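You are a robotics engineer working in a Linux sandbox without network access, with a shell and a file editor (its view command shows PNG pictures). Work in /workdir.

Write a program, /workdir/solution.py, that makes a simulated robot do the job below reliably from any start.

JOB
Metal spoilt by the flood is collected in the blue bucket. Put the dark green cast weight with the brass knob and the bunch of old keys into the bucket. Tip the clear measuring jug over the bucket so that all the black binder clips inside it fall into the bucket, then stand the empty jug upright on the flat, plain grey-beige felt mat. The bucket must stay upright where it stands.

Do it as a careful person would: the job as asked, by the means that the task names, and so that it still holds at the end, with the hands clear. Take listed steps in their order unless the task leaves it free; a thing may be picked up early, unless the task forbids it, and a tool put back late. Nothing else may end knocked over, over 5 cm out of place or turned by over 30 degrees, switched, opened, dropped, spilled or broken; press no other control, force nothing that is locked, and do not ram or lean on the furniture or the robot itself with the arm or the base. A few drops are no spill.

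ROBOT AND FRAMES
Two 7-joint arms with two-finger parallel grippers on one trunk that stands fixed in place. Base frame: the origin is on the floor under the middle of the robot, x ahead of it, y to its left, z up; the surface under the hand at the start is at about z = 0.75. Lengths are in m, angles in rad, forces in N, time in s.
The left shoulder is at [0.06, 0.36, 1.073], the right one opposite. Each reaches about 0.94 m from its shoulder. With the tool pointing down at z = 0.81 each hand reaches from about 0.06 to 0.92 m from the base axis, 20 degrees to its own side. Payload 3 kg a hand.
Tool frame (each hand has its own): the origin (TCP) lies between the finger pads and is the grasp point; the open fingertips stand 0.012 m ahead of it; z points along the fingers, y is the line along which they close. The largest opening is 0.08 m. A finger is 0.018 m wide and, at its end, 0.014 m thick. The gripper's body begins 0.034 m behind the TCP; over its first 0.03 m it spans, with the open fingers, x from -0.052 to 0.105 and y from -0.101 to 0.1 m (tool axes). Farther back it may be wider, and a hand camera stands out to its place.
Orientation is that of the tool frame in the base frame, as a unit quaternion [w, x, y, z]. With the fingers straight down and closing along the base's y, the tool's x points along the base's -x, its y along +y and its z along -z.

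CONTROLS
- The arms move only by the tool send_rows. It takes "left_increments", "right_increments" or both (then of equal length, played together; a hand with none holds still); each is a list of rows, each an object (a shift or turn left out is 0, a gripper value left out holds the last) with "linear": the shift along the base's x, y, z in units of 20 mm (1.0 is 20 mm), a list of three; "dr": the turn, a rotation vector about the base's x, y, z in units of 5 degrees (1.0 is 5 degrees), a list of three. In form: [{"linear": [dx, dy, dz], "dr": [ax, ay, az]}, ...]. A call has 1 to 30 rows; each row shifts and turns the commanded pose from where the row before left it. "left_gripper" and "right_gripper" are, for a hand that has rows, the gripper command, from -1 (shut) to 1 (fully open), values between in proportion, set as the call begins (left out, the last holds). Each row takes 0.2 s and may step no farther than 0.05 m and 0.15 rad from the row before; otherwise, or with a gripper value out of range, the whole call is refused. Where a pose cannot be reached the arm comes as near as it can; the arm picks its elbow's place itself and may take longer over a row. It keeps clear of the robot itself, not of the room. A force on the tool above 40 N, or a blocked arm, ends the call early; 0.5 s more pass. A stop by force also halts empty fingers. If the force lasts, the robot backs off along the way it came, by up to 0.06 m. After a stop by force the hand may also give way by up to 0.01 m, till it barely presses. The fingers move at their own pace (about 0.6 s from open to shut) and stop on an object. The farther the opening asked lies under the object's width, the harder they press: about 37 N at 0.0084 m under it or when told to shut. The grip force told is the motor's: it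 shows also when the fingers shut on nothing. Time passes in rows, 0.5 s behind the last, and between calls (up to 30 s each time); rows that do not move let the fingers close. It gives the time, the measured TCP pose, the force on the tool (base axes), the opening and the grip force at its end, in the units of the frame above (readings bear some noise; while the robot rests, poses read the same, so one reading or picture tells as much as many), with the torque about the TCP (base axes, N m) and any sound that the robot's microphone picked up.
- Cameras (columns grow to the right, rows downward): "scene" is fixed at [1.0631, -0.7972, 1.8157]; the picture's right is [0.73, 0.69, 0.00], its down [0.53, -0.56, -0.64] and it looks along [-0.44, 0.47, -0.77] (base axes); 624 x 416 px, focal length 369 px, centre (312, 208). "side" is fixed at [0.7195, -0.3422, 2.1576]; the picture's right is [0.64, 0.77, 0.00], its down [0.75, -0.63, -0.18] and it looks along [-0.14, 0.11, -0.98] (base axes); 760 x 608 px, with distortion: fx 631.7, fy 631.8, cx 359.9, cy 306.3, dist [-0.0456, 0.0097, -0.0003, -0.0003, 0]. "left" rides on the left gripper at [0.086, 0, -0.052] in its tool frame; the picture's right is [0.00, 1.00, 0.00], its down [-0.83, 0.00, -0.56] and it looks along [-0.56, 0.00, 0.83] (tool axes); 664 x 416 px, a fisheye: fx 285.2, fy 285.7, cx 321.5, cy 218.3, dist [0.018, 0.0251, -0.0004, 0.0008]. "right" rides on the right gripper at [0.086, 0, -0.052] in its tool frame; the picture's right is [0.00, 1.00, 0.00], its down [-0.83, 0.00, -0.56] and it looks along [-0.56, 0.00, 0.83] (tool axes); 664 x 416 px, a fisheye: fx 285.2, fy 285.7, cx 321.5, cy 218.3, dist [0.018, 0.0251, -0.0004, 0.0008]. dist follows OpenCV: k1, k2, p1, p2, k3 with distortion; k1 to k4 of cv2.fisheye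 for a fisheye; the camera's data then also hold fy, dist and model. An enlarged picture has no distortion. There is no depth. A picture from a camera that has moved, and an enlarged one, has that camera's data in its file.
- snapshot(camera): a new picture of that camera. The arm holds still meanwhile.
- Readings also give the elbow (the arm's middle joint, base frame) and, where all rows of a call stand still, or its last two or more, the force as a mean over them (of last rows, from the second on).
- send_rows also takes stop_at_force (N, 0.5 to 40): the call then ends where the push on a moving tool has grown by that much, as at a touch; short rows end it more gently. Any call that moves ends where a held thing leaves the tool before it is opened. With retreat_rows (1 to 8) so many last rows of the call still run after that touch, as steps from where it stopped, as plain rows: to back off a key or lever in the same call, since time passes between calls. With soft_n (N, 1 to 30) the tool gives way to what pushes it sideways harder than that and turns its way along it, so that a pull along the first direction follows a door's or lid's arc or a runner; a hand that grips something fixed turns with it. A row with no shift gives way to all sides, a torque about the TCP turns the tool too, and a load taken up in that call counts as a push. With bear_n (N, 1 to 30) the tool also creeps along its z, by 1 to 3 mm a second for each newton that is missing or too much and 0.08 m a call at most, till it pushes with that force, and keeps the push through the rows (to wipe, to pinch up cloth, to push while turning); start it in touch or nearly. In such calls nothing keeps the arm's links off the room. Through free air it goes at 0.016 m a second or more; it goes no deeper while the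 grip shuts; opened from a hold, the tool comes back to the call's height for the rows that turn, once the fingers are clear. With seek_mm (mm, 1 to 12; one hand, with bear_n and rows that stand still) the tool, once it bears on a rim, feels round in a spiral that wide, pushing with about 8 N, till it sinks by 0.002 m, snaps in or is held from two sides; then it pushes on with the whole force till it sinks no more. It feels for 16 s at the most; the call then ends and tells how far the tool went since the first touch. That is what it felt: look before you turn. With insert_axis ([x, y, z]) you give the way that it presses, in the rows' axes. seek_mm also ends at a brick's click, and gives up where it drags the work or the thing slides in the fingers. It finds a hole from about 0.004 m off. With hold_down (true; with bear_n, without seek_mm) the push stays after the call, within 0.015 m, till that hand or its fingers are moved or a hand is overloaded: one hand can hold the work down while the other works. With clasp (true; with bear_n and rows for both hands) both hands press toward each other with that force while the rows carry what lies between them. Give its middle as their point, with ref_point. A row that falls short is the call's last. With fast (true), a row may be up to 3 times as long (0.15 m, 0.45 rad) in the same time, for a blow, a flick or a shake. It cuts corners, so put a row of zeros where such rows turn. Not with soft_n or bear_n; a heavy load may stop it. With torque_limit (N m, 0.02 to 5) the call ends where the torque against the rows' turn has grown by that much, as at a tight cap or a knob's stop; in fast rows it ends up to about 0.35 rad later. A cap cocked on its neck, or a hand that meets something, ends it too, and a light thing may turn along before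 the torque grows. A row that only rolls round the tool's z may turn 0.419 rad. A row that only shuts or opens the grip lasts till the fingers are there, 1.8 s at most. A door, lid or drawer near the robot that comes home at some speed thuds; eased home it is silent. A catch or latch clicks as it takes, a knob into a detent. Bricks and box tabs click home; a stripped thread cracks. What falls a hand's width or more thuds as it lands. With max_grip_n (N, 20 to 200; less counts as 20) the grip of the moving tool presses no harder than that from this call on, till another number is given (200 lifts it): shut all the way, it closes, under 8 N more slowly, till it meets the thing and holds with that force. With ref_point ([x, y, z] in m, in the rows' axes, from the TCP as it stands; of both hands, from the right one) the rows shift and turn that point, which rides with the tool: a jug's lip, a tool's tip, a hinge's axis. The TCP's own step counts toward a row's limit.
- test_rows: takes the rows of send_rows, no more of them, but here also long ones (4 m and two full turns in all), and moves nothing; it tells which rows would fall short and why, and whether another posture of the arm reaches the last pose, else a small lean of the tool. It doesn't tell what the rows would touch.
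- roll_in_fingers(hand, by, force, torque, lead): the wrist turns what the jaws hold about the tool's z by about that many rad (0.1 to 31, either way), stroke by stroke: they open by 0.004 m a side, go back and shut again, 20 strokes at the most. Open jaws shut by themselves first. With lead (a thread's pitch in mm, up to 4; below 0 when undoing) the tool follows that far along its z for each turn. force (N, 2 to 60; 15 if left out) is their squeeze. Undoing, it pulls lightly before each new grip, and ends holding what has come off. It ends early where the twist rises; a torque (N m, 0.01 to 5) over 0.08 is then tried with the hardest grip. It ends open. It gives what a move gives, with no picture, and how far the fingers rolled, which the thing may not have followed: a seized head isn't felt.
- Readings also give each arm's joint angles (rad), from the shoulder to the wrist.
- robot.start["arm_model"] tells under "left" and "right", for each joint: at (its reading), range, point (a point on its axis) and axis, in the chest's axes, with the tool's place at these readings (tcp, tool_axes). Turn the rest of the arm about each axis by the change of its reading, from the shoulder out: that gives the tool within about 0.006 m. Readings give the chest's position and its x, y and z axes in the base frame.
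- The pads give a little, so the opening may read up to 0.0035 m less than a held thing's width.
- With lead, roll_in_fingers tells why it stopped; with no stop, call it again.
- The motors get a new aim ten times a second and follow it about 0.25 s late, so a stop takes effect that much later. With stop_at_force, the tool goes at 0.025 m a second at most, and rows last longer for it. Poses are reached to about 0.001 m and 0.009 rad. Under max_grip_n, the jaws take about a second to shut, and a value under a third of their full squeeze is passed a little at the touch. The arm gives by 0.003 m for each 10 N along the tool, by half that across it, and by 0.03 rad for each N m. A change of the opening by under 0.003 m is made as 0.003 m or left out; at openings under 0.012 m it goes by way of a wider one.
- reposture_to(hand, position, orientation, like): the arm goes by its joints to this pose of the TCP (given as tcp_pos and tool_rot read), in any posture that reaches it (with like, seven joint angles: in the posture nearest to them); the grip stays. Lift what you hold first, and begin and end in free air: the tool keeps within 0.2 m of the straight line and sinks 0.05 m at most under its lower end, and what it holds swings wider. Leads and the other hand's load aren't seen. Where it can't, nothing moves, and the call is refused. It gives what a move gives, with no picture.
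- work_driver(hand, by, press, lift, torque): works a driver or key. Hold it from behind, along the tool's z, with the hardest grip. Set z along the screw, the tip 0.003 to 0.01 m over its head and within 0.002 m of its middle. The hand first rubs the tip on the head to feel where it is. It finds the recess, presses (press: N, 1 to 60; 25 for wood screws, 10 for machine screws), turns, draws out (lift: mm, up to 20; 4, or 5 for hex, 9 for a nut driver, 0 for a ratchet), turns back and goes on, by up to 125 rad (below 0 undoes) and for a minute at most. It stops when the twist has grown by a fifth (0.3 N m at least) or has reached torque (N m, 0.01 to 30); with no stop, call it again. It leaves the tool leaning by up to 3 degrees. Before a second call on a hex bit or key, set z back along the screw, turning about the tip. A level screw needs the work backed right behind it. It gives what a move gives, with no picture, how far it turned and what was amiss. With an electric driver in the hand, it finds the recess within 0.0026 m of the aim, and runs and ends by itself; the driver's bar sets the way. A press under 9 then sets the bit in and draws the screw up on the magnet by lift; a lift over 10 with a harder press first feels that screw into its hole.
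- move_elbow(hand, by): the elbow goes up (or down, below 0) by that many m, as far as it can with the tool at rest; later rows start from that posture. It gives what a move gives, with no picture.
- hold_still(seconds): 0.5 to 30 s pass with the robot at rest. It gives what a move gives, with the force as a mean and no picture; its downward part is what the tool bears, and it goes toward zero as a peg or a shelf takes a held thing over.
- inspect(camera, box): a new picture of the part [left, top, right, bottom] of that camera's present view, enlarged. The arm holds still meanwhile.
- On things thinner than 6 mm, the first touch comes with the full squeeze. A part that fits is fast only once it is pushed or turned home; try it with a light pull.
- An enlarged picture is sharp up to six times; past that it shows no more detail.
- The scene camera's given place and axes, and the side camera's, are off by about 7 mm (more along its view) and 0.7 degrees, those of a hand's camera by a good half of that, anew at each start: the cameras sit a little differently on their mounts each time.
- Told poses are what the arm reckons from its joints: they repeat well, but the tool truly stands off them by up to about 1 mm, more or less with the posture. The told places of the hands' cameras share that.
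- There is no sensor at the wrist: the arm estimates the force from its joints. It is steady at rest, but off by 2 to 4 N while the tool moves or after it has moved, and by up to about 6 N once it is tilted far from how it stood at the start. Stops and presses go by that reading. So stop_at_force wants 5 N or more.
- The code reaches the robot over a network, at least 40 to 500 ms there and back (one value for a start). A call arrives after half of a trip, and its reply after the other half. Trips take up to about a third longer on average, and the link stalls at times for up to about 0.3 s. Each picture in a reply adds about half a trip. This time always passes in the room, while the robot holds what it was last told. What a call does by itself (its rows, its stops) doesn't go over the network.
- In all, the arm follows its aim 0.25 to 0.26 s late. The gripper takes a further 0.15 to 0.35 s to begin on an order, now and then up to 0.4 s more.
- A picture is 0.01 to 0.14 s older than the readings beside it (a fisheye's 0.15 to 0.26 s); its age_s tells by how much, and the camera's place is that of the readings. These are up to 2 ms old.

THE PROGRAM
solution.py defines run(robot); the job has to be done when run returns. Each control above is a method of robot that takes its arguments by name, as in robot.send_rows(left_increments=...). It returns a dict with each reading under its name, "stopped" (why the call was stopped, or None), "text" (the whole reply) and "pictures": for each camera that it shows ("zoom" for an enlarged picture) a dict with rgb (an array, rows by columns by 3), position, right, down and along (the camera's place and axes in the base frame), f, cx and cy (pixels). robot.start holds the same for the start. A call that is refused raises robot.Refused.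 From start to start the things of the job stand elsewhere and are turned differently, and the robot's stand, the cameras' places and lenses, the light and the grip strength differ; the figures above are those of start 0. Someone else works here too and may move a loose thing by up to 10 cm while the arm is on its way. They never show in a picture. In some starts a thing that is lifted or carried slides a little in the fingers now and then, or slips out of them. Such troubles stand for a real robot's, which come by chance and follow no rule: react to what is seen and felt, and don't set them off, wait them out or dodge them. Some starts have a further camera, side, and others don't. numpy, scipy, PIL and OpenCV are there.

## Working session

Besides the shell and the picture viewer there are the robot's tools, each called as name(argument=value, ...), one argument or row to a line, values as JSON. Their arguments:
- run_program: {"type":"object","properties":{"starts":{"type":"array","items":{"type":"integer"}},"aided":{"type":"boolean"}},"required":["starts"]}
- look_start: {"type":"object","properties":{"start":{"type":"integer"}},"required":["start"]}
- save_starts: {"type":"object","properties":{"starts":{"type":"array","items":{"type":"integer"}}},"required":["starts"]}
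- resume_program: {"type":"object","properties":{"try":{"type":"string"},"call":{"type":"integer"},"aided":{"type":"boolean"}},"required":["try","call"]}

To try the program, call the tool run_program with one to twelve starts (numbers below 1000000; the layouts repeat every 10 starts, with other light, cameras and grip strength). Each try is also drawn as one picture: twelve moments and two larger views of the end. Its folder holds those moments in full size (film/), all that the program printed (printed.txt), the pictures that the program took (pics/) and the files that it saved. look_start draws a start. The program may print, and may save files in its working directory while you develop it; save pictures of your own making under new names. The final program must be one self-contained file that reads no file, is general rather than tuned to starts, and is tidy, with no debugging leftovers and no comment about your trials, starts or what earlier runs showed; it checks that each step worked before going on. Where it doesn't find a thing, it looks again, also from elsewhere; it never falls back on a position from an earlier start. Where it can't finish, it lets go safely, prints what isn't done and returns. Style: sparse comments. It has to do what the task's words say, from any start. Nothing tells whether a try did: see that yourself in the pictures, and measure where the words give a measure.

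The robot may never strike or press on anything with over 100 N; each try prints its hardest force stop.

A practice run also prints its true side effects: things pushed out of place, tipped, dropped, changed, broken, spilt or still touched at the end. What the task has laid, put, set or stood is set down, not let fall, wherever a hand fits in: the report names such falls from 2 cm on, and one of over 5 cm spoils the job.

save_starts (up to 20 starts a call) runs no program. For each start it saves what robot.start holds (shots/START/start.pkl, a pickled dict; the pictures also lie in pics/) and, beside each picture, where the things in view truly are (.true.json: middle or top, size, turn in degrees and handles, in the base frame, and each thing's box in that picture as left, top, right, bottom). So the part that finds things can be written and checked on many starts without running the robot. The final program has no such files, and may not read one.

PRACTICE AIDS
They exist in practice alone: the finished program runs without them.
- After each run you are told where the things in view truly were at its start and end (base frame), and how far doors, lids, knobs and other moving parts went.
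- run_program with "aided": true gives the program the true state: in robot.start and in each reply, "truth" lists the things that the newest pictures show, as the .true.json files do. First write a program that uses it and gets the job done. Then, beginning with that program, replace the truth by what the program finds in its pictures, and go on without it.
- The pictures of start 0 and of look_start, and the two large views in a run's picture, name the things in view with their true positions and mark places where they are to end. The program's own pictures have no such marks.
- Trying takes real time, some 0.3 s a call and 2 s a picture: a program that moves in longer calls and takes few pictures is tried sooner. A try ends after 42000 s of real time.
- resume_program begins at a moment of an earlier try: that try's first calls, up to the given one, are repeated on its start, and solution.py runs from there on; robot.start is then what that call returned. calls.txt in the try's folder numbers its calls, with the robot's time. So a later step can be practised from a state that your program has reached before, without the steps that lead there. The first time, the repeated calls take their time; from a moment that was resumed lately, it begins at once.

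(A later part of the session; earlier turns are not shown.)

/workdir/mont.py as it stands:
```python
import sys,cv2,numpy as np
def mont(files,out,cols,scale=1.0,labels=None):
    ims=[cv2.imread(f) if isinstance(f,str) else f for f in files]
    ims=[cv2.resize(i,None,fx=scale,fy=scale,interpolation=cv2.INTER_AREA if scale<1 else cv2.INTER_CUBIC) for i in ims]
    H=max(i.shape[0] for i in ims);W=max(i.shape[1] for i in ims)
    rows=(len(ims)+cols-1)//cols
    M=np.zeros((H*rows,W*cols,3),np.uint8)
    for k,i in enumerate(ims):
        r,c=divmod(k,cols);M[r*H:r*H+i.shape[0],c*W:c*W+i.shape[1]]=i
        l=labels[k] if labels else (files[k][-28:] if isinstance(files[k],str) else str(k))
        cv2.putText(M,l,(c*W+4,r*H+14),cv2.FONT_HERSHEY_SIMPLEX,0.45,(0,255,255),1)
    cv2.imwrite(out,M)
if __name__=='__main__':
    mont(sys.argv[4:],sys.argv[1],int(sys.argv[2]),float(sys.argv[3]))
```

View /workdir/v/a.png

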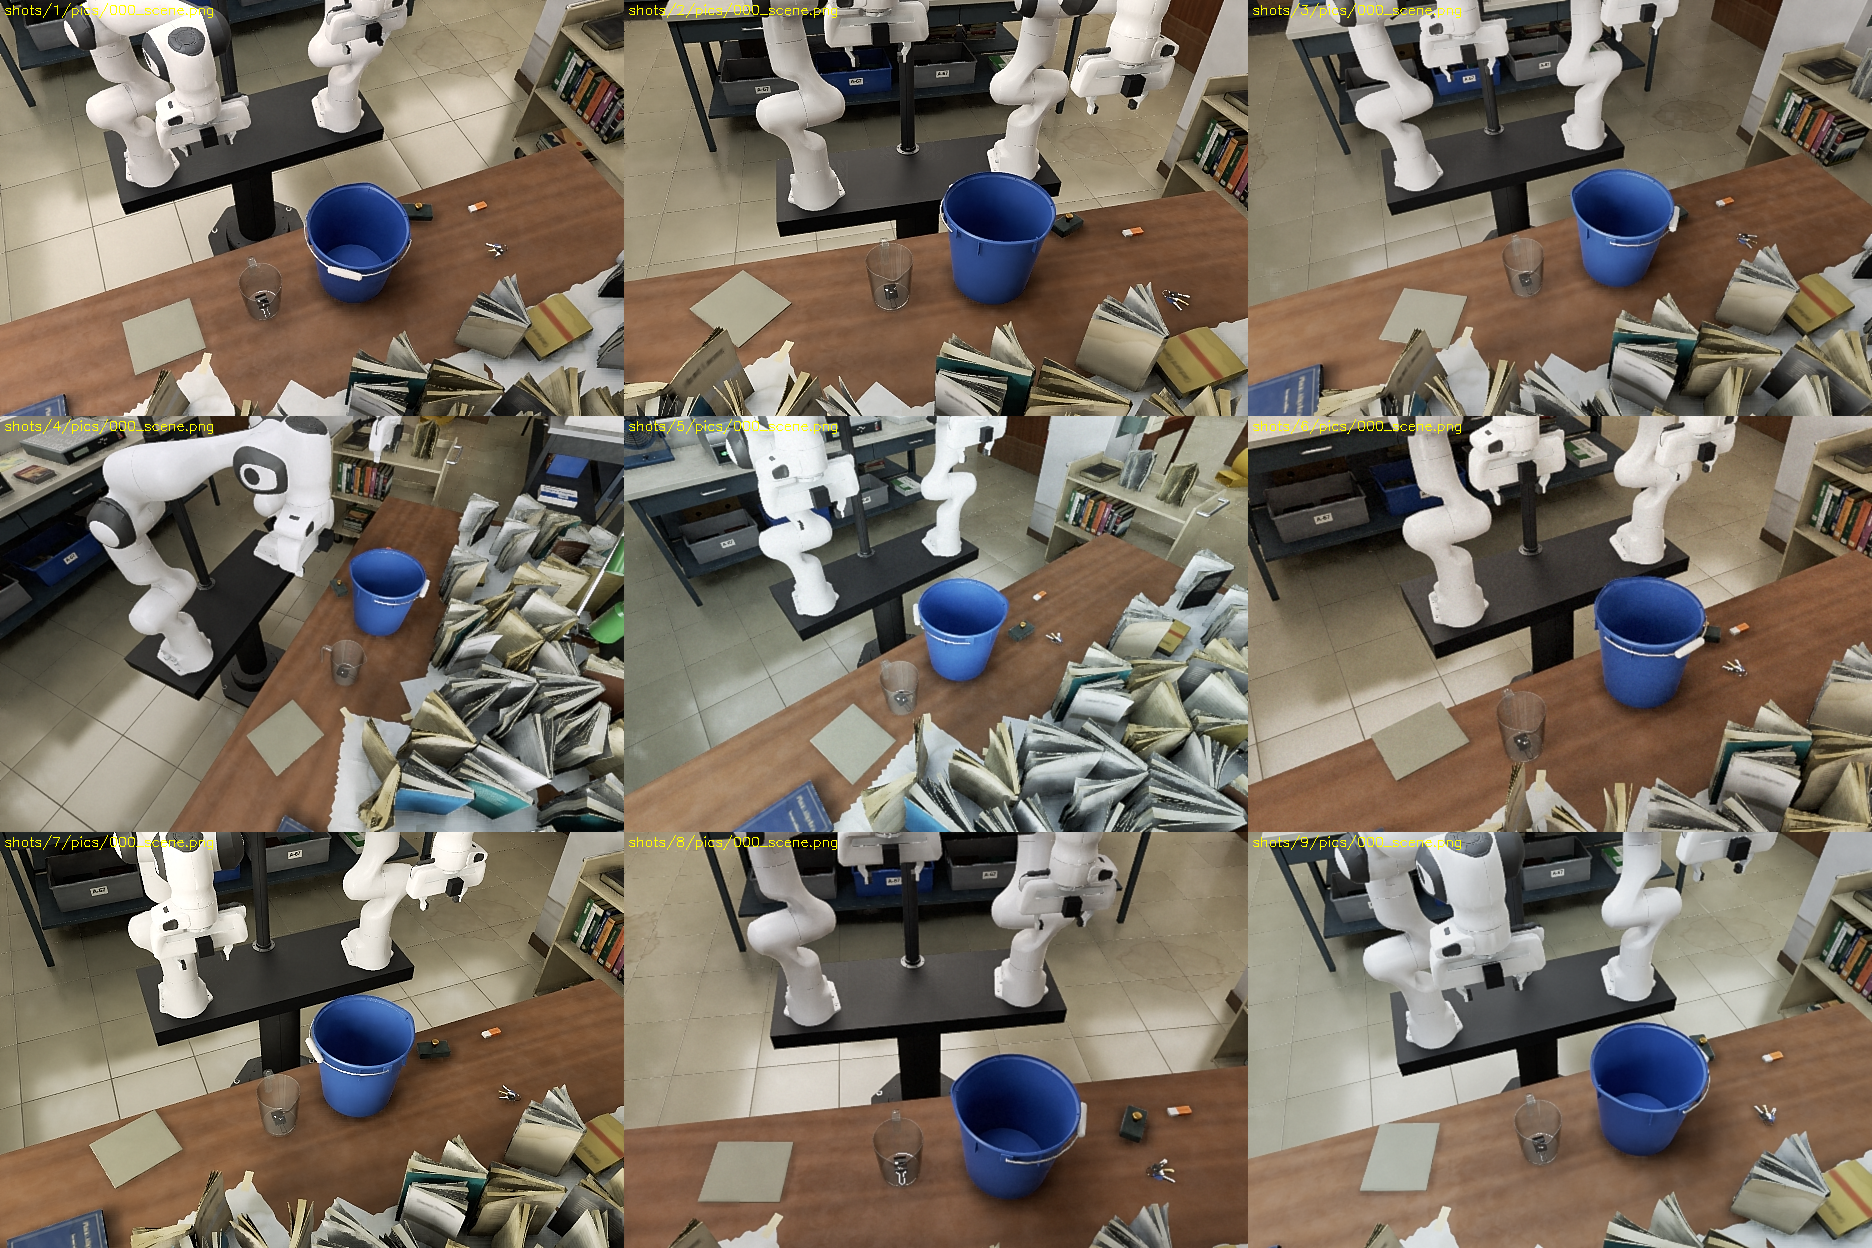

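View /workdir/v/b.png

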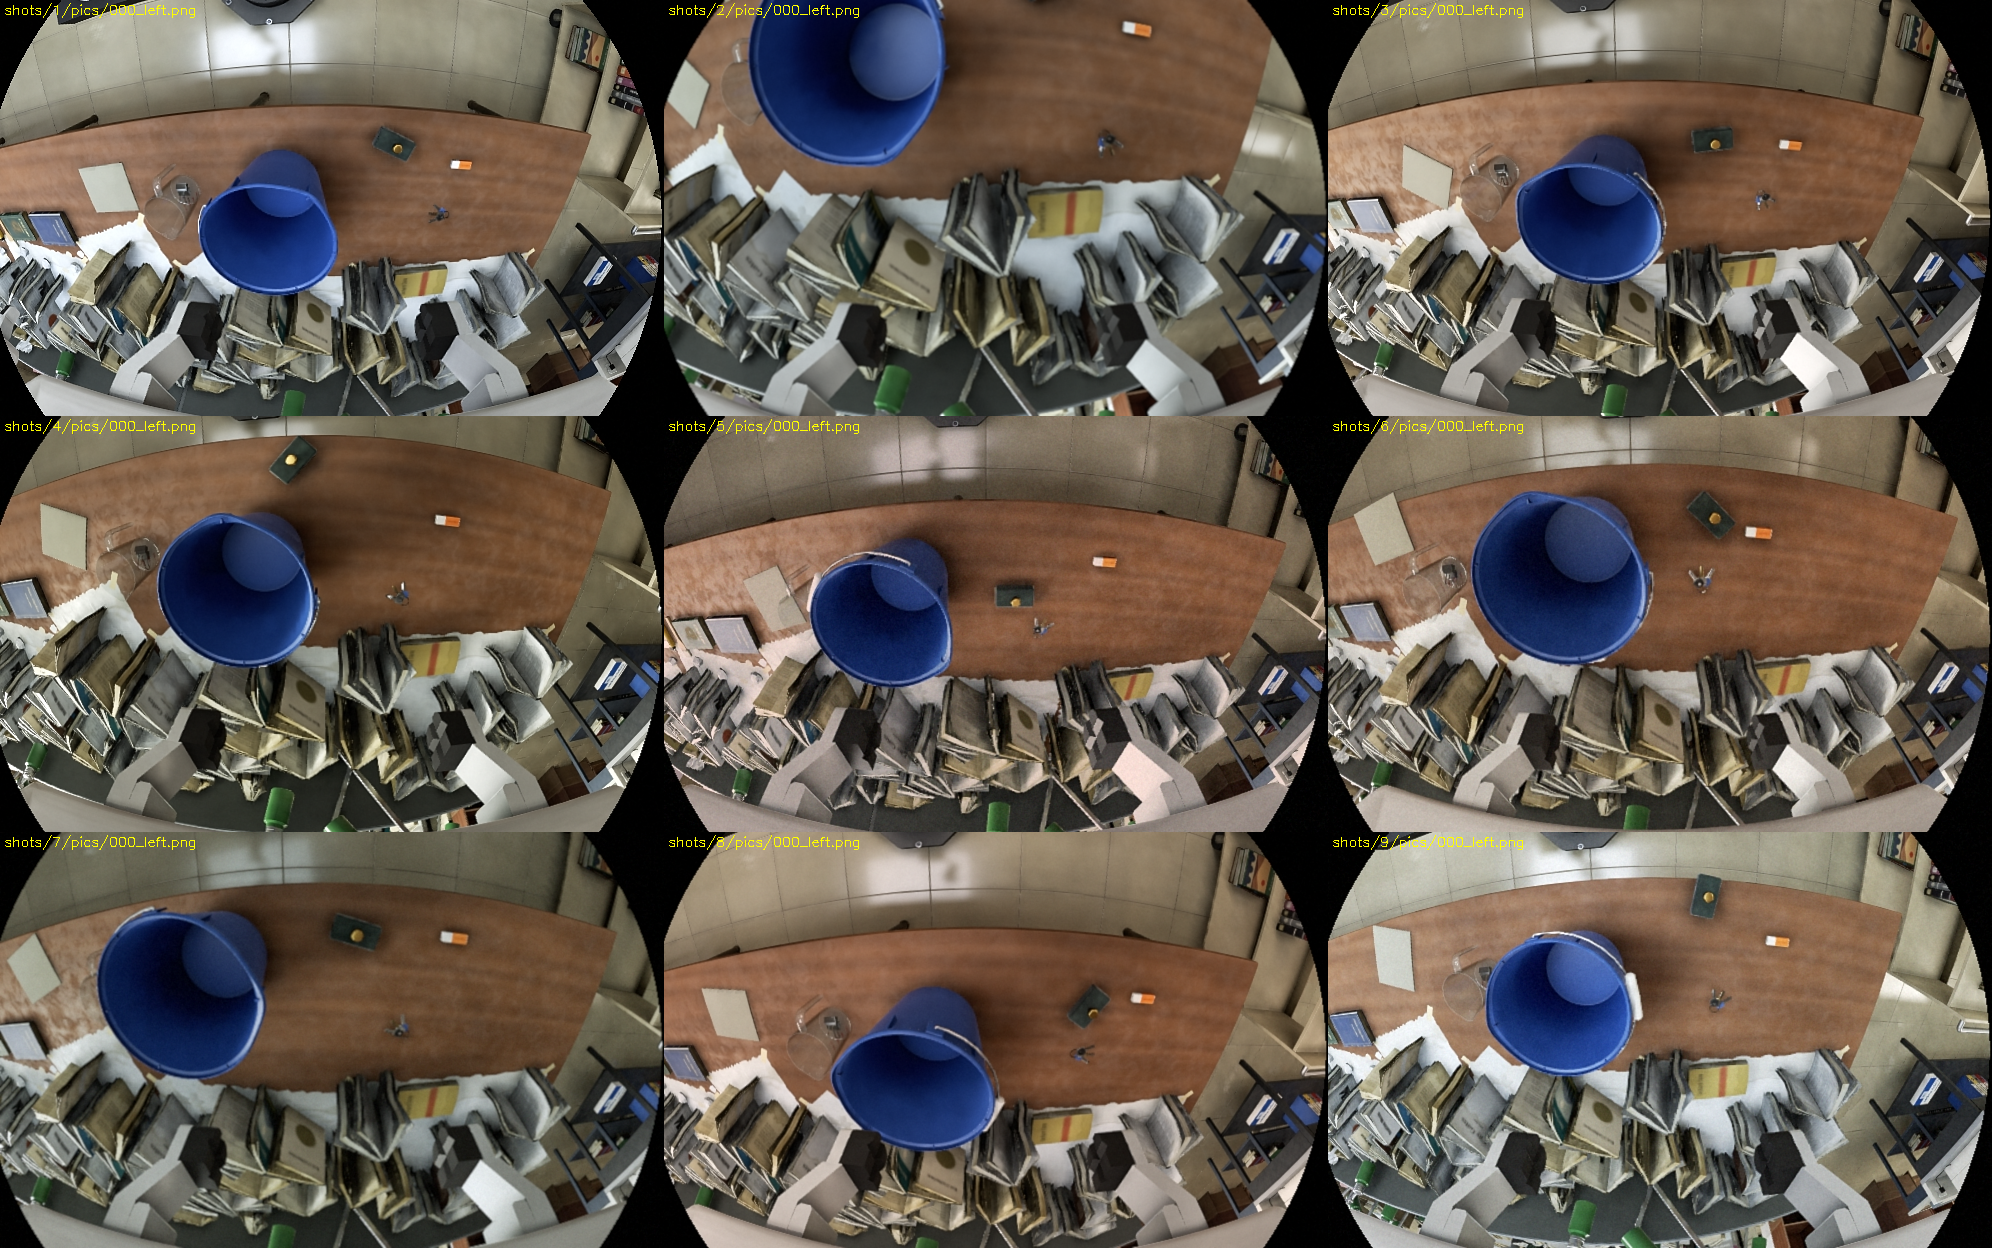

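View /workdir/v/c.png

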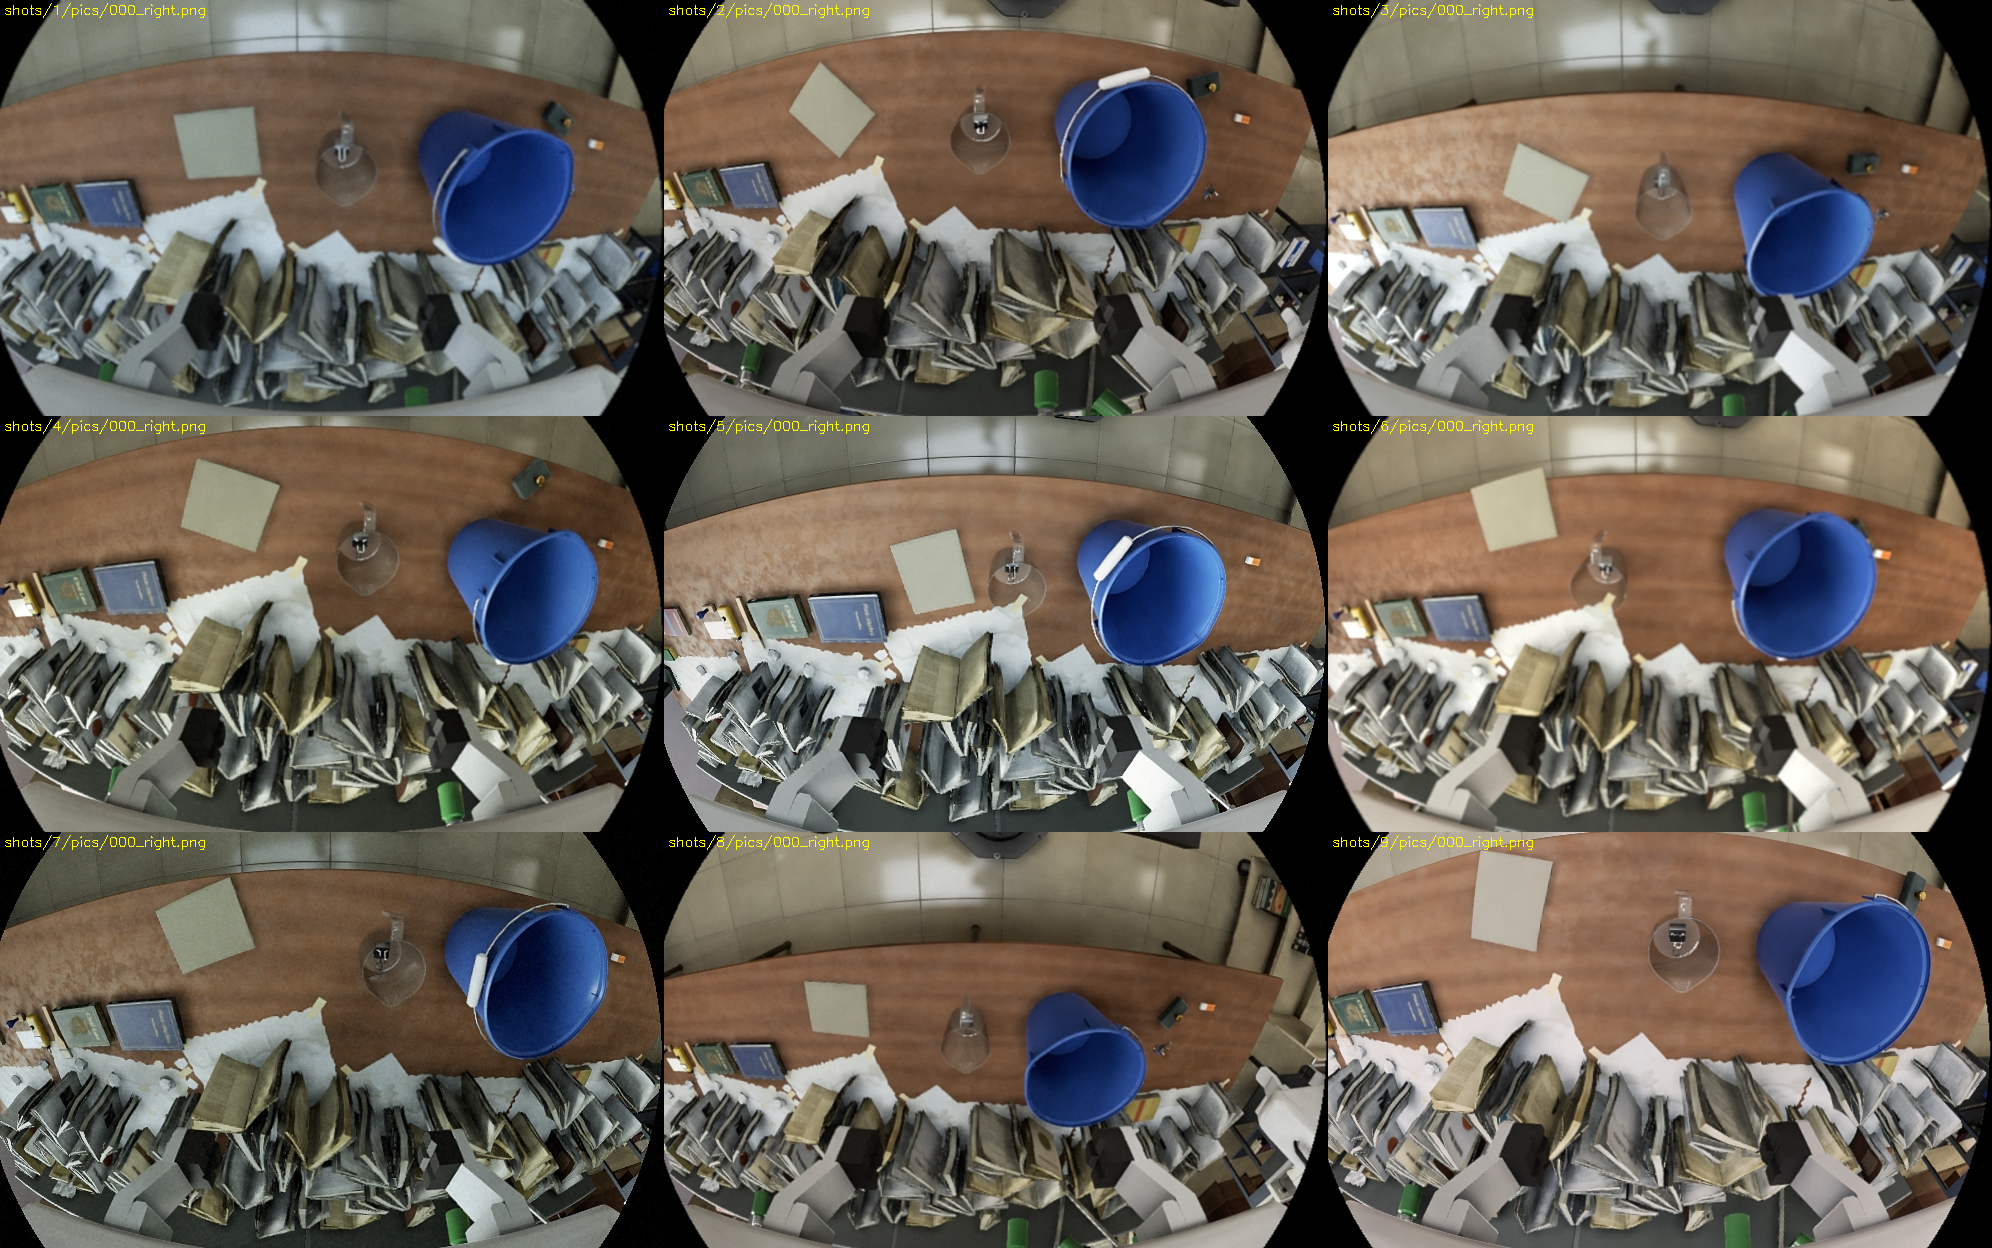

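```bash
cd /workdir; cat > lib0.py <<'E'
import numpy as np, cv2, pickle
from scipy.spatial.transform import Rotation as Rot

def quat_R(q):
    return Rot.from_quat([q[1], q[2], q[3], q[0]]).as_matrix()
DOWN = np.diag([-1.0, 1.0, -1.0])
def Rz(a): return Rot.from_rotvec([0, 0, a]).as_matrix()
def Ry(a): return Rot.from_rotvec([0, a, 0]).as_matrix()
def Rx(a): return Rot.from_rotvec([a, 0, 0]).as_matrix()
class Bot:
    def __init__(s, robot):
        s.r = robot; s.last = dict(robot.start)
    def pose(s, h):
        return np.array(s.last[h + '_tcp_pos']), quat_R(s.last[h + '_tool_rot'])
    def call(s, name, **kw):
        out = getattr(s.r, name)(**kw)
        s.last.update({k: v for k, v in out.items()})
        return out
    def move(s, h, p=None, R=None, step=0.045, astep=0.13, grip=None, **kw):
        p0, R0 = s.pose(h)
        p = p0 if p is None else np.array(p, float); R = R0 if R is None else R
        rv = Rot.from_matrix(R @ R0.T).as_rotvec()
        n = max(1, int(np.ceil(max(np.linalg.norm(p - p0) / step, np.linalg.norm(rv) / astep))))
        row = {'linear': ((p - p0) / n / 0.02).tolist(), 'dr': (np.degrees(rv) / n / 5).tolist()}
        while n > 0:
            k = min(n, 30); n -= k
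            a = {h + '_increments': [row] * k}
            if grip is not None: a[h + '_gripper'] = grip
            out = s.call('send_rows', **a, **kw)
            if out['stopped']: break
        return out
E
cat lib0.py > solution.py; cat >> solution.py <<'E'
def run(robot):
    b = Bot(robot)
    T = {t['name']: t for t in robot.start['truth']}
    print(list(T))
    k = np.array(T['bunch of keys']['centre']); w = np.array(T['bench weight']['centre']); B = np.array(T['bucket']['centre']); J = np.array(T['measuring jug']['centre'])
    o = b.move('left', [B[0], B[1], 1.2], DOWN)
    print(o['text']); print(o.keys(), list(o['pictures']))
    o = b.call('snapshot', camera='left'); print(o['text']); print(o.keys(), list(o['pictures']))
    o = b.move('left', [B[0]+0.05, B[1], 1.2], DOWN@Ry(0.596)); print(b.pose('left'))
    o = b.call('snapshot', camera='left')
    o = b.move('left', [k[0], k[1], 1.1], DOWN)
    o = b.move('left', [k[0], k[1], 0.85], DOWN)
    o = b.call('snapshot', camera='left')
    o = b.call('inspect', camera='left', box=[260,100,390,200]); print(o['text']); print({a:(c.shape if a=='rgb' else c) for a,c in o['pictures']['zoom'].items()})
    o = b.move('left', [w[0], w[1], 0.9], DOWN)
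    o = b.call('snapshot', camera='left')
    o = b.move('left', [w[0], w[1], 1.2], DOWN)
    o = b.move('right', [J[0], J[1], 1.05], DOWN)
    o = b.call('snapshot', camera='right')
    o = b.move('right', [J[0]-0.05, J[1]-0.2, 0.95], Rz(np.pi/2)@DOWN)
    o = b.call('snapshot', camera='right')
    def box(cam,name,m=8):
        pass
    o = b.call('inspect', camera='scene', box=[290,215,370,290])
    o = b.call('inspect', camera='scene', box=[320,120,440,240])
    o = b.call('inspect', camera='side', box=[530,150,650,230])
    print(o['text'])
E
```

```text
(no output)
```

run_program(
  starts=[0],
  aided=true,
)

```text
start 0: the program ran to its end; ended at 20 s after 18 calls; force stops 0; side effects: none; picture: runs/002_start0/film.png
truly, at the start (base frame, m): bench weight middle [0.62, 0.373, 0.777], turned 7.0 degrees; bucket middle [0.608, 0.004, 0.882], turned -14.0 degrees; bunch of keys middle [0.722, 0.453, 0.753], turned -178.0 degrees; measuring jug middle [0.635, -0.292, 0.822], turned 180.0 degrees; binder clip middle [0.667, -0.292, 0.762], turned -90.0 degrees; binder clip middle [0.643, -0.292, 0.778], turned -90.0 degrees; pressing felt middle [0.544, -0.621, 0.752], turned 52.0 degrees; bucket handle middle [0.576, -0.125, 0.988], turned to 93.0 degrees (shut 93.0, open -93.0)
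truly, at the end (base frame, m): bench weight middle [0.62, 0.373, 0.777], turned 7.0 degrees; bucket middle [0.608, 0.004, 0.882], turned -14.0 degrees; bunch of keys middle [0.722, 0.453, 0.753], turned -178.0 degrees; measuring jug middle [0.635, -0.292, 0.822], turned 180.0 degrees; binder clip middle [0.667, -0.292, 0.762], turned -90.0 degrees; binder clip middle [0.643, -0.292, 0.778], turned -90.0 degrees; pressing felt middle [0.544, -0.621, 0.752], turned 52.0 degrees; fanned book middle [0.904, -0.508, 0.865], turned -65.0 degrees; bucket handle middle [0.576, -0.125, 0.988], turned to 93.0 degrees (shut 93.0, open -93.0); wet hardback cover middle [0.788, -0.8, 0.779], turned to -0.0 degrees (shut 0.0, open 178.0); wet hardback middle [0.785, -0.8, 0.763], turned 0.0 degrees
truly, parts that move: bucket handle turns from 93 (shut) to -93 (open) degrees: 93 at the start, 93 to 93 on the way, 93 at the end; wet hardback cover turns from 0 (shut) to 178 (open) degrees: -0 at the start, -0 to -0 on the way, -0 at the end
['bench weight', 'bucket', 'bunch of keys', 'measuring jug', 'binder clip', 'pressing felt', 'bucket handle']
time_s: 1.6
left_tcp_pos: [0.6078, 0.004, 1.201]
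left_tool_rot: [0.0, 0.0, 1.0, 0.001]
left_force: [-0.2, 2.4, 1.5]
left_moment: [-0.18, -0.01, 0.3]
left_gripper_width: 0.0799
left_finger_force: 0.0
left_joint angles: [0.428, 0.325, 0.188, 1.306, -0.061, 1.518, 0.611]
left_elbow: [0.2149, 0.2719, 1.347]
right_tcp_pos: [0.5353, -0.3204, 1.3325]
right_tool_rot: [0.0, 0.0, 1.0, 0.0]
right_force: [0.0, -0.5, 0.2]
right_moment: [0.04, 0.16, 0.13]
right_gripper_width: 0.0799
right_finger_force: 0.0
right_joint angles: [0.028, -0.187, 0.047, 1.604, 0.009, 1.724, 0.075]
right_elbow: [0.0821, -0.3561, 1.3991]
left joints allow a turn about the tool's z of: [4.363, -1.396]
chest position: [-0.0002, 0.0004, 1.073]
chest axes: [[1.0, 0.0, 0.0002], [0.0, 1.0, -0.0002], [-0.0002, 0.0002, 1.0]]
dict_keys(['stopped', 'text', 'time_s', 'left_tcp_pos', 'left_tool_rot', 'left_force', 'left_moment', 'left_gripper_width', 'left_finger_force', 'left_joint angles', 'left_elbow', 'right_tcp_pos', 'right_tool_rot', 'right_force', 'right_moment', 'right_gripper_width', 'right_finger_force', 'right_joint angles', 'right_elbow', "left joints allow a turn about the tool's z of", 'chest position', 'chest axes', 'truth', 'pictures']) []
taken
dict_keys(['stopped', 'text', 'taken', 'truth', 'pictures']) ['left']
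(array([0.6297, 0.0046, 1.1993]), array([[-9.67746257e-01,  1.98361518e-03, -2.51919128e-01],
       [ 1.98361518e-03,  9.99998000e-01,  2.53950734e-04],
       [ 2.51919128e-01, -2.53950734e-04, -9.67748257e-01]]))
4.75 times; it has an f, cx and cy of its own
{'position': array([0.6361, 0.4535, 0.9017]), 'right': array([-0.0044,  1.    ,  0.0058]), 'down': array([8.245e-01, 4.000e-04, 5.658e-01]), 'along': array([ 0.5658,  0.0073, -0.8245]), 'f': 1354.8, 'cx': 313.4, 'cy': 677.5, 'age_s': 0.185, 'rgb': (664, 664, 3)}
6.19 times; it has an f, cx and cy of its own
```

```bash
cd /workdir; ls runs/002_start0 runs/002_start0/*/; cat runs/002_start0/calls.txt | cut -c1-400
```

```text
runs/002_start0:
calls.txt
film
film.png
pics
printed.txt
solution.py

runs/002_start0/film/:
00_0s.png
01_0s.png
02_7s.png
03_7s.png
04_7s.png
05_14s.png
06_14s.png
07_20s.png
08_20s.png
09_20s.png
10_20s.png
11_20s.png

runs/002_start0/pics/:
000_left.json
000_left.png
000_right.json
000_right.png
000_scene.json
000_scene.png
000_side.json
000_side.png
002_left.json
002_left.png
004_left.json
004_left.png
008_left.json
008_left.png
009_zoom.json
009_zoom.png
011_left.json
011_left.png
015_right.json
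015_right.png
018_right.json
018_right.png
019_zoom.json
019_zoom.png
020_zoom.json
020_zoom.png
021_zoom.json
021_zoom.png
1 1.6 s send_rows
2 1.8 s snapshot
3 3.1 s send_rows
4 3.3 s snapshot
5 7.2 s send_rows
6 9.7 s send_rows
7 9.9 s snapshot
8 10.1 s inspect
9 11.7 s send_rows
10 11.9 s snapshot
11 14.0 s send_rows
12 16.2 s send_rows
13 16.3 s snapshot
14 19.6 s send_rows
15 19.7 s snapshot
16 19.9 s inspect
17 20.1 s inspect
18 20.3 s inspect
```

View /workdir/runs/002_start0/film.png

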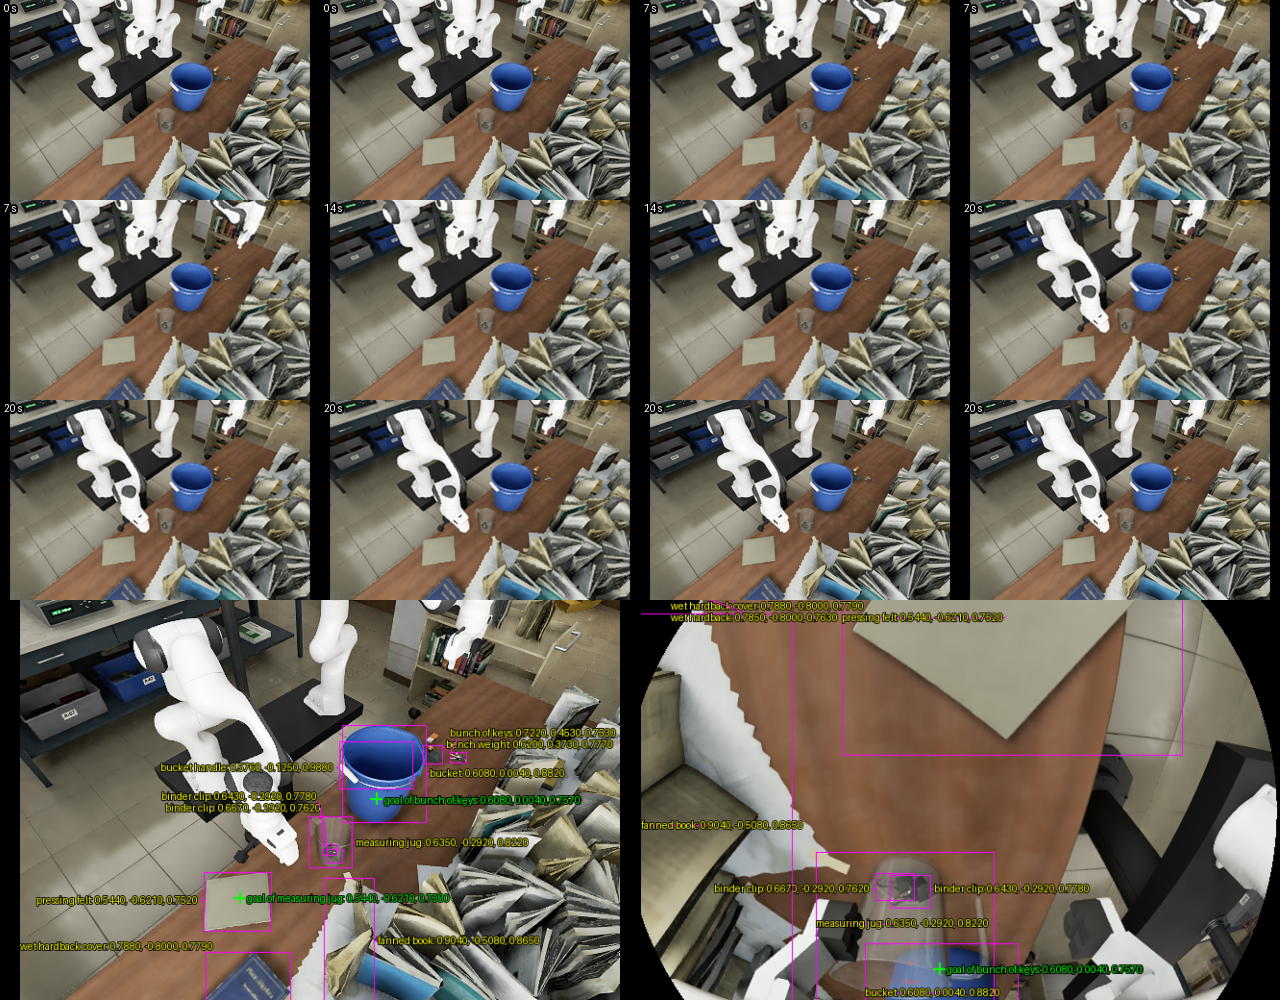

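```bash
cd /workdir; P=runs/002_start0/pics; python3 mont.py v/a.png 3 1 $P/002_left.png $P/004_left.png $P/008_left.png $P/011_left.png $P/015_right.png $P/018_right.png;  python3 mont.py v/b.png 2 1 $P/009_zoom.png $P/019_zoom.png $P/020_zoom.png $P/021_zoom.png
```

```text
(no output)
```

View /workdir/v/a.png

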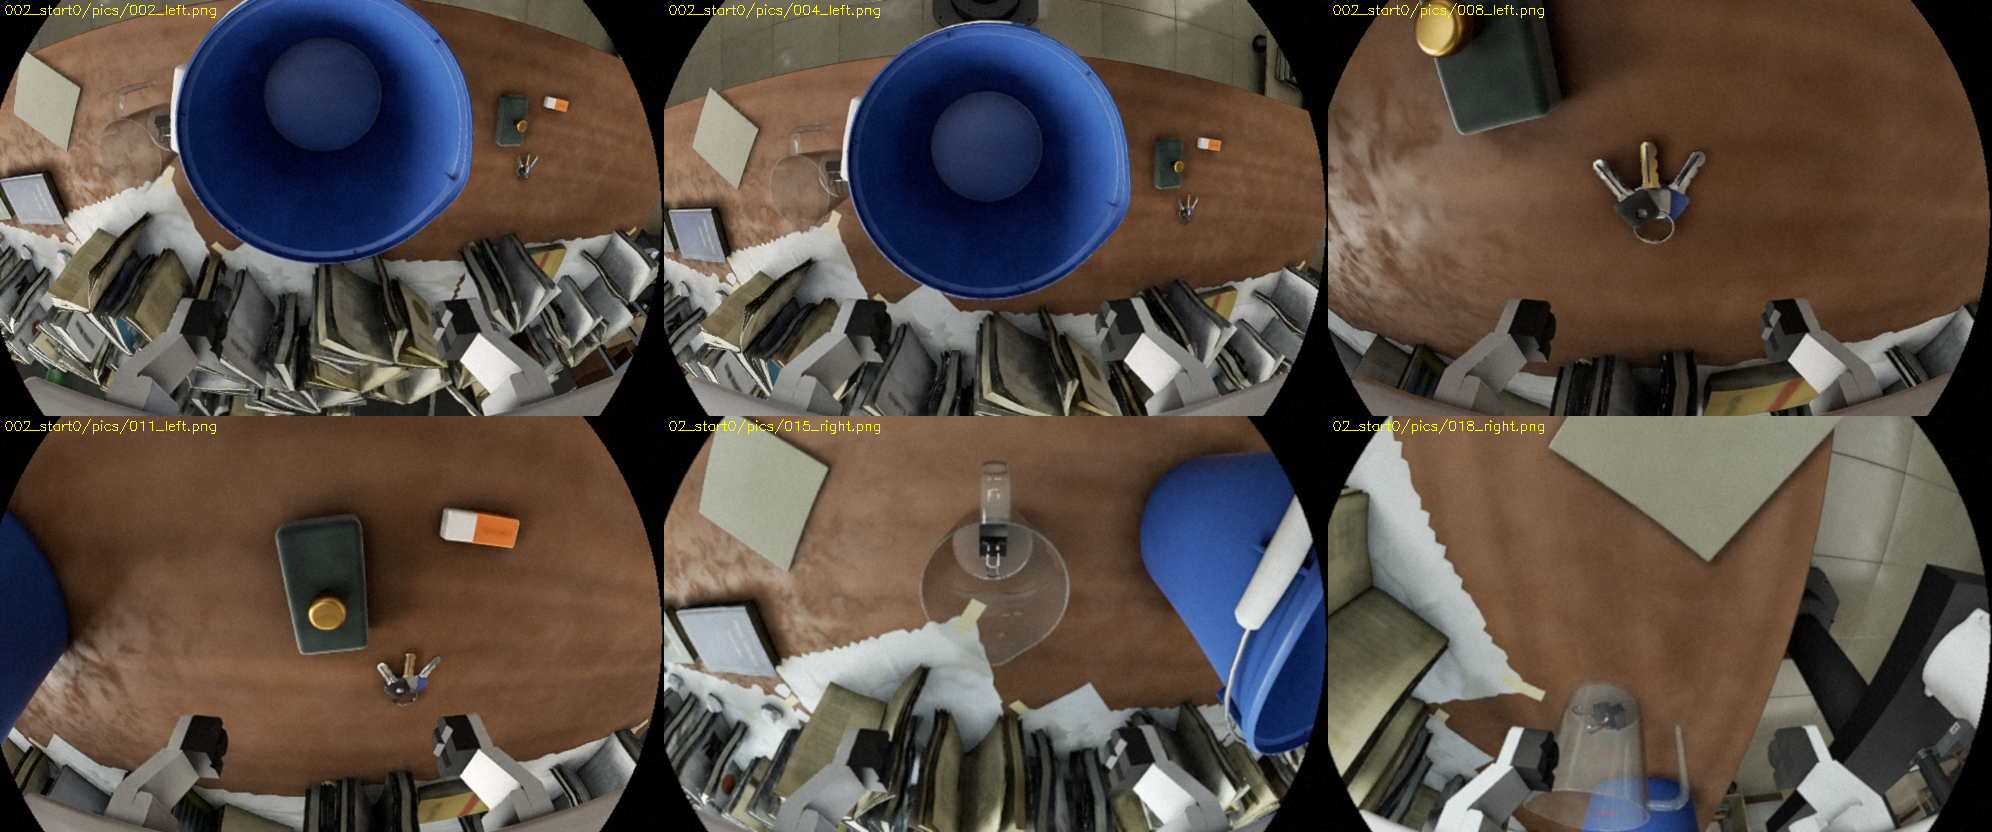

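View /workdir/v/b.png

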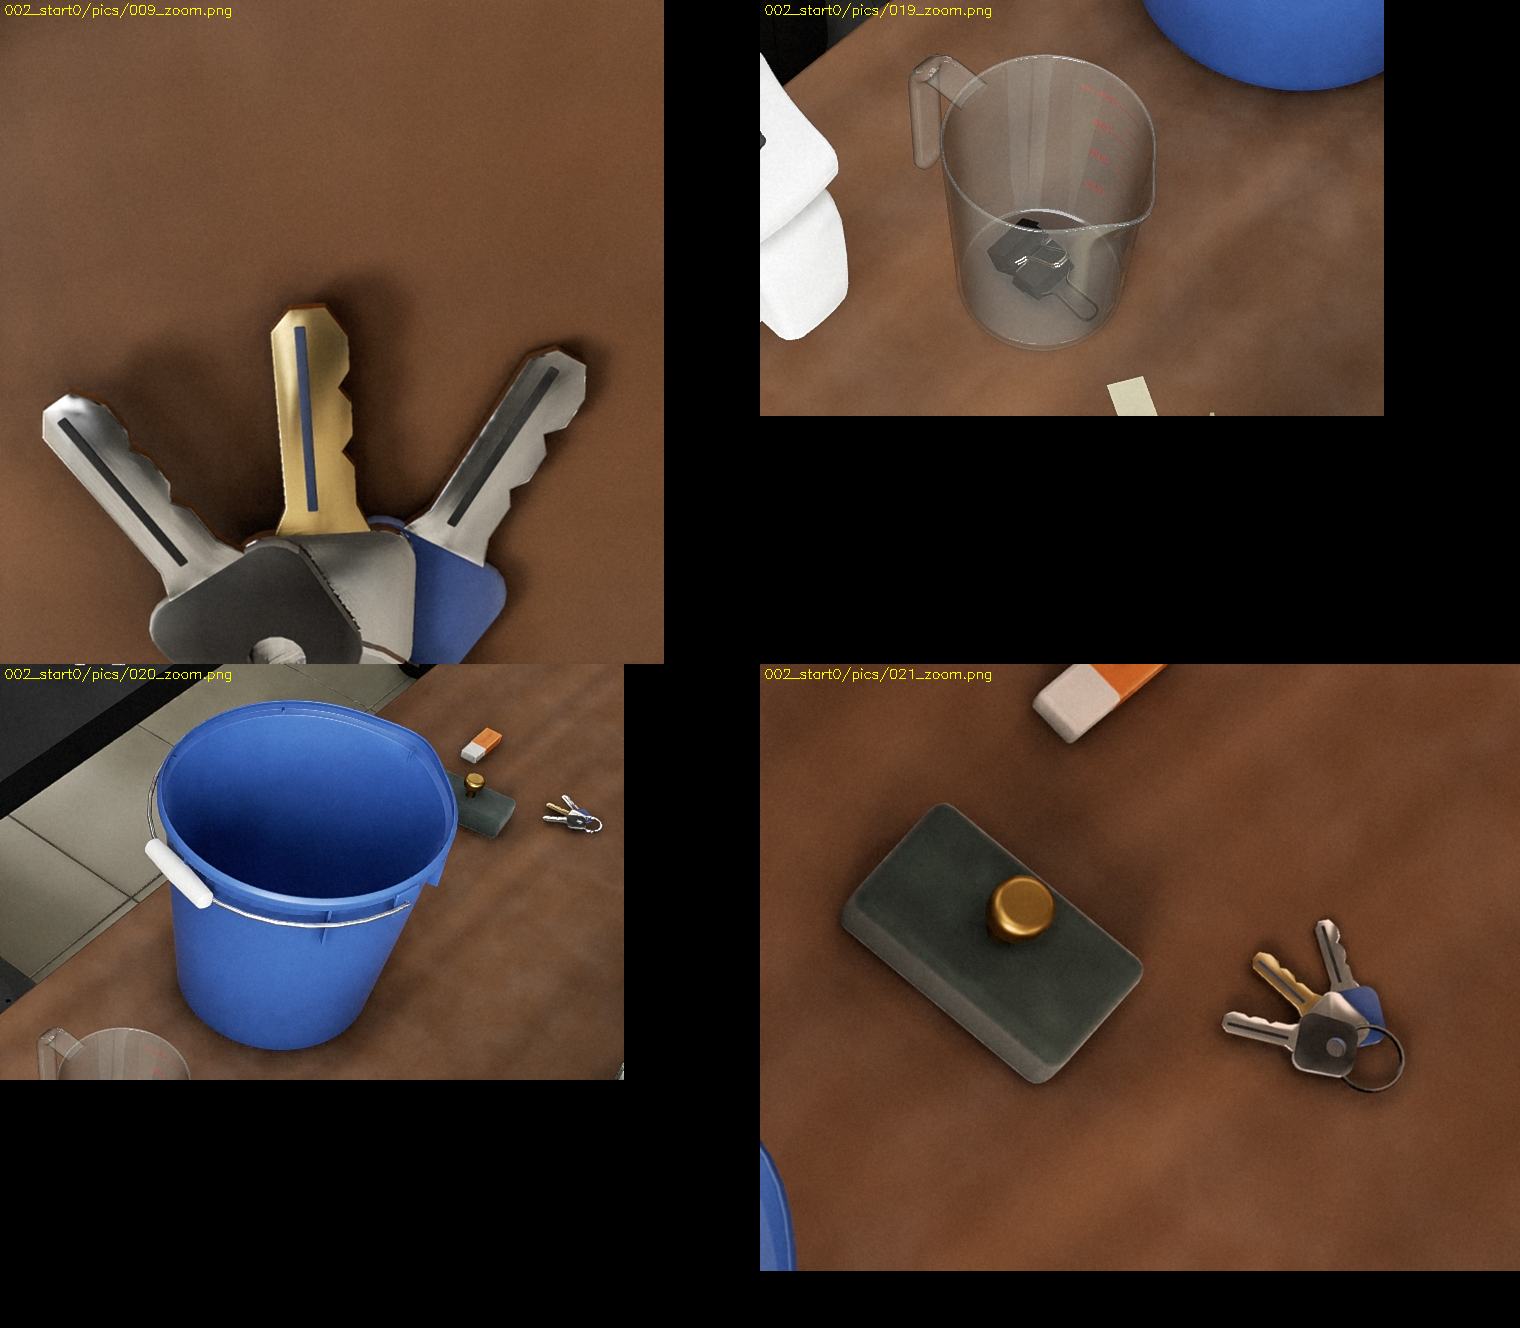

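```bash
cd /workdir; cat > cam.py <<'E'
import numpy as np, cv2, json
def load(png):
    p=json.load(open(png.replace('.png','.json')))
    for k in ('position','right','down','along','dist'):
        if k in p: p[k]=np.array(p[k],float)
    p['rgb']=cv2.imread(png)[:,:,::-1].copy()
    return p
def axes(pic):
    M=np.array([pic['right'],pic['down'],pic['along']],float)
    u,_,v=np.linalg.svd(M); return u@v
def project(pic,P):
    c=(np.asarray(P,float)-pic['position'])@axes(pic).T
    x,y,z=c[...,0],c[...,1],c[...,2]
    if pic.get('model')=='fisheye':
        k=pic['dist']; r=np.hypot(x,y)+1e-12; t=np.arctan2(r,z); t2=t*t
        s=t*(1+t2*(k[0]+t2*(k[1]+t2*(k[2]+t2*k[3]))))/r
        a,b=x*s,y*s
    else:
        z=np.maximum(z,1e-6); a,b=x/z,y/z
        if pic.get('dist') is not None:
            k1,k2,p1,p2,k3=pic['dist']; r2=a*a+b*b; s=1+r2*(k1+r2*(k2+r2*k3))
            a,b=a*s+2*p1*a*b+p2*(r2+2*a*a), b*s+p1*(r2+2*b*b)+2*p2*a*b
    return np.stack([pic['f']*a+pic['cx'],pic.get('fy',pic['f'])*b+pic['cy']],-1)
def rays(pic,uv):
    uv=np.asarray(uv,float); sh=uv.shape[:-1]; uv=uv.reshape(-1,2)
    a=(uv[:,0]-pic['cx'])/pic['f']; b=(uv[:,1]-pic['cy'])/pic.get('fy',pic['f'])
    if pic.get('model')=='fisheye':
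        k=pic['dist']; d=np.hypot(a,b)+1e-12; t=d.copy()
        for _ in range(12):
            t2=t*t; t=d/(1+t2*(k[0]+t2*(k[1]+t2*(k[2]+t2*k[3]))))
        c=np.stack([a/d*np.sin(t),b/d*np.sin(t),np.cos(t)],-1)
    else:
        if pic.get('dist') is not None:
            q=cv2.undistortPoints(np.stack([a,b],-1)[:,None],np.eye(3),np.array(pic['dist']))[:,0]; a,b=q[:,0],q[:,1]
        c=np.stack([a,b,np.ones_like(a)],-1); c/=np.linalg.norm(c,axis=1,keepdims=True)
    return (c@axes(pic)).reshape(*sh,3)
def onplane(pic,uv,z):
    d=rays(pic,uv); return pic['position']+d*((z-pic['position'][2])/d[...,2])[...,None]
def rect(pic,c,half,z,res):
    n=int(round(2*half/res)); g=(np.arange(n)-(n-1)/2)*res
    X,Y=np.meshgrid(c[0]+g,c[1]+g,indexing='ij')
    uv=project(pic,np.stack([X,Y,np.full_like(X,z)],-1)).astype(np.float32)
    return cv2.remap(pic['rgb'],uv[...,0],uv[...,1],cv2.INTER_CUBIC)
def grid(im,res,step=0.01):
    im=im.copy(); n=im.shape[0]; c=(n-1)/2; ov=im.copy()
    for k in range(-40,41):
        p=int(round(c+k*step/res))
        col=(255,255,0) if k==0 else ((0,255,0) if k%5==0 else (200,200,200))
        cv2.line(ov,(p,0),(p,n),col,1); cv2.line(ov,(0,p),(n,p),col,1)
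    return cv2.addWeighted(im,0.7,ov,0.3,0)
E
cat > t.py <<'E'
from cam import *; from mont import mont
P='runs/002_start0/pics/'
p=load(P+'004_left.png')
ims=[grid(rect(p,[.608,.004],.15,.757,.0005),.0005),grid(rect(p,[.608,.004],.15,1.015,.0005),.0005)]
p=load(P+'015_right.png')
ims+=[grid(rect(p,[.635,-.292],.10,.895,.000333),.000333)]
p=load(P+'021_zoom.png')
ims+=[grid(rect(p,[.722,.453],.05,.755,.000167),.000167),grid(rect(p,[.62,.373],.06,.775,.0002),.0002)]
p=load(P+'008_left.png')
ims+=[grid(rect(p,[.722,.453],.05,.755,.000167),.000167)]
mont([i[:,:,::-1] for i in ims],'v/a.png',3)
E
python3 t.py
```

```text
(no output)
```

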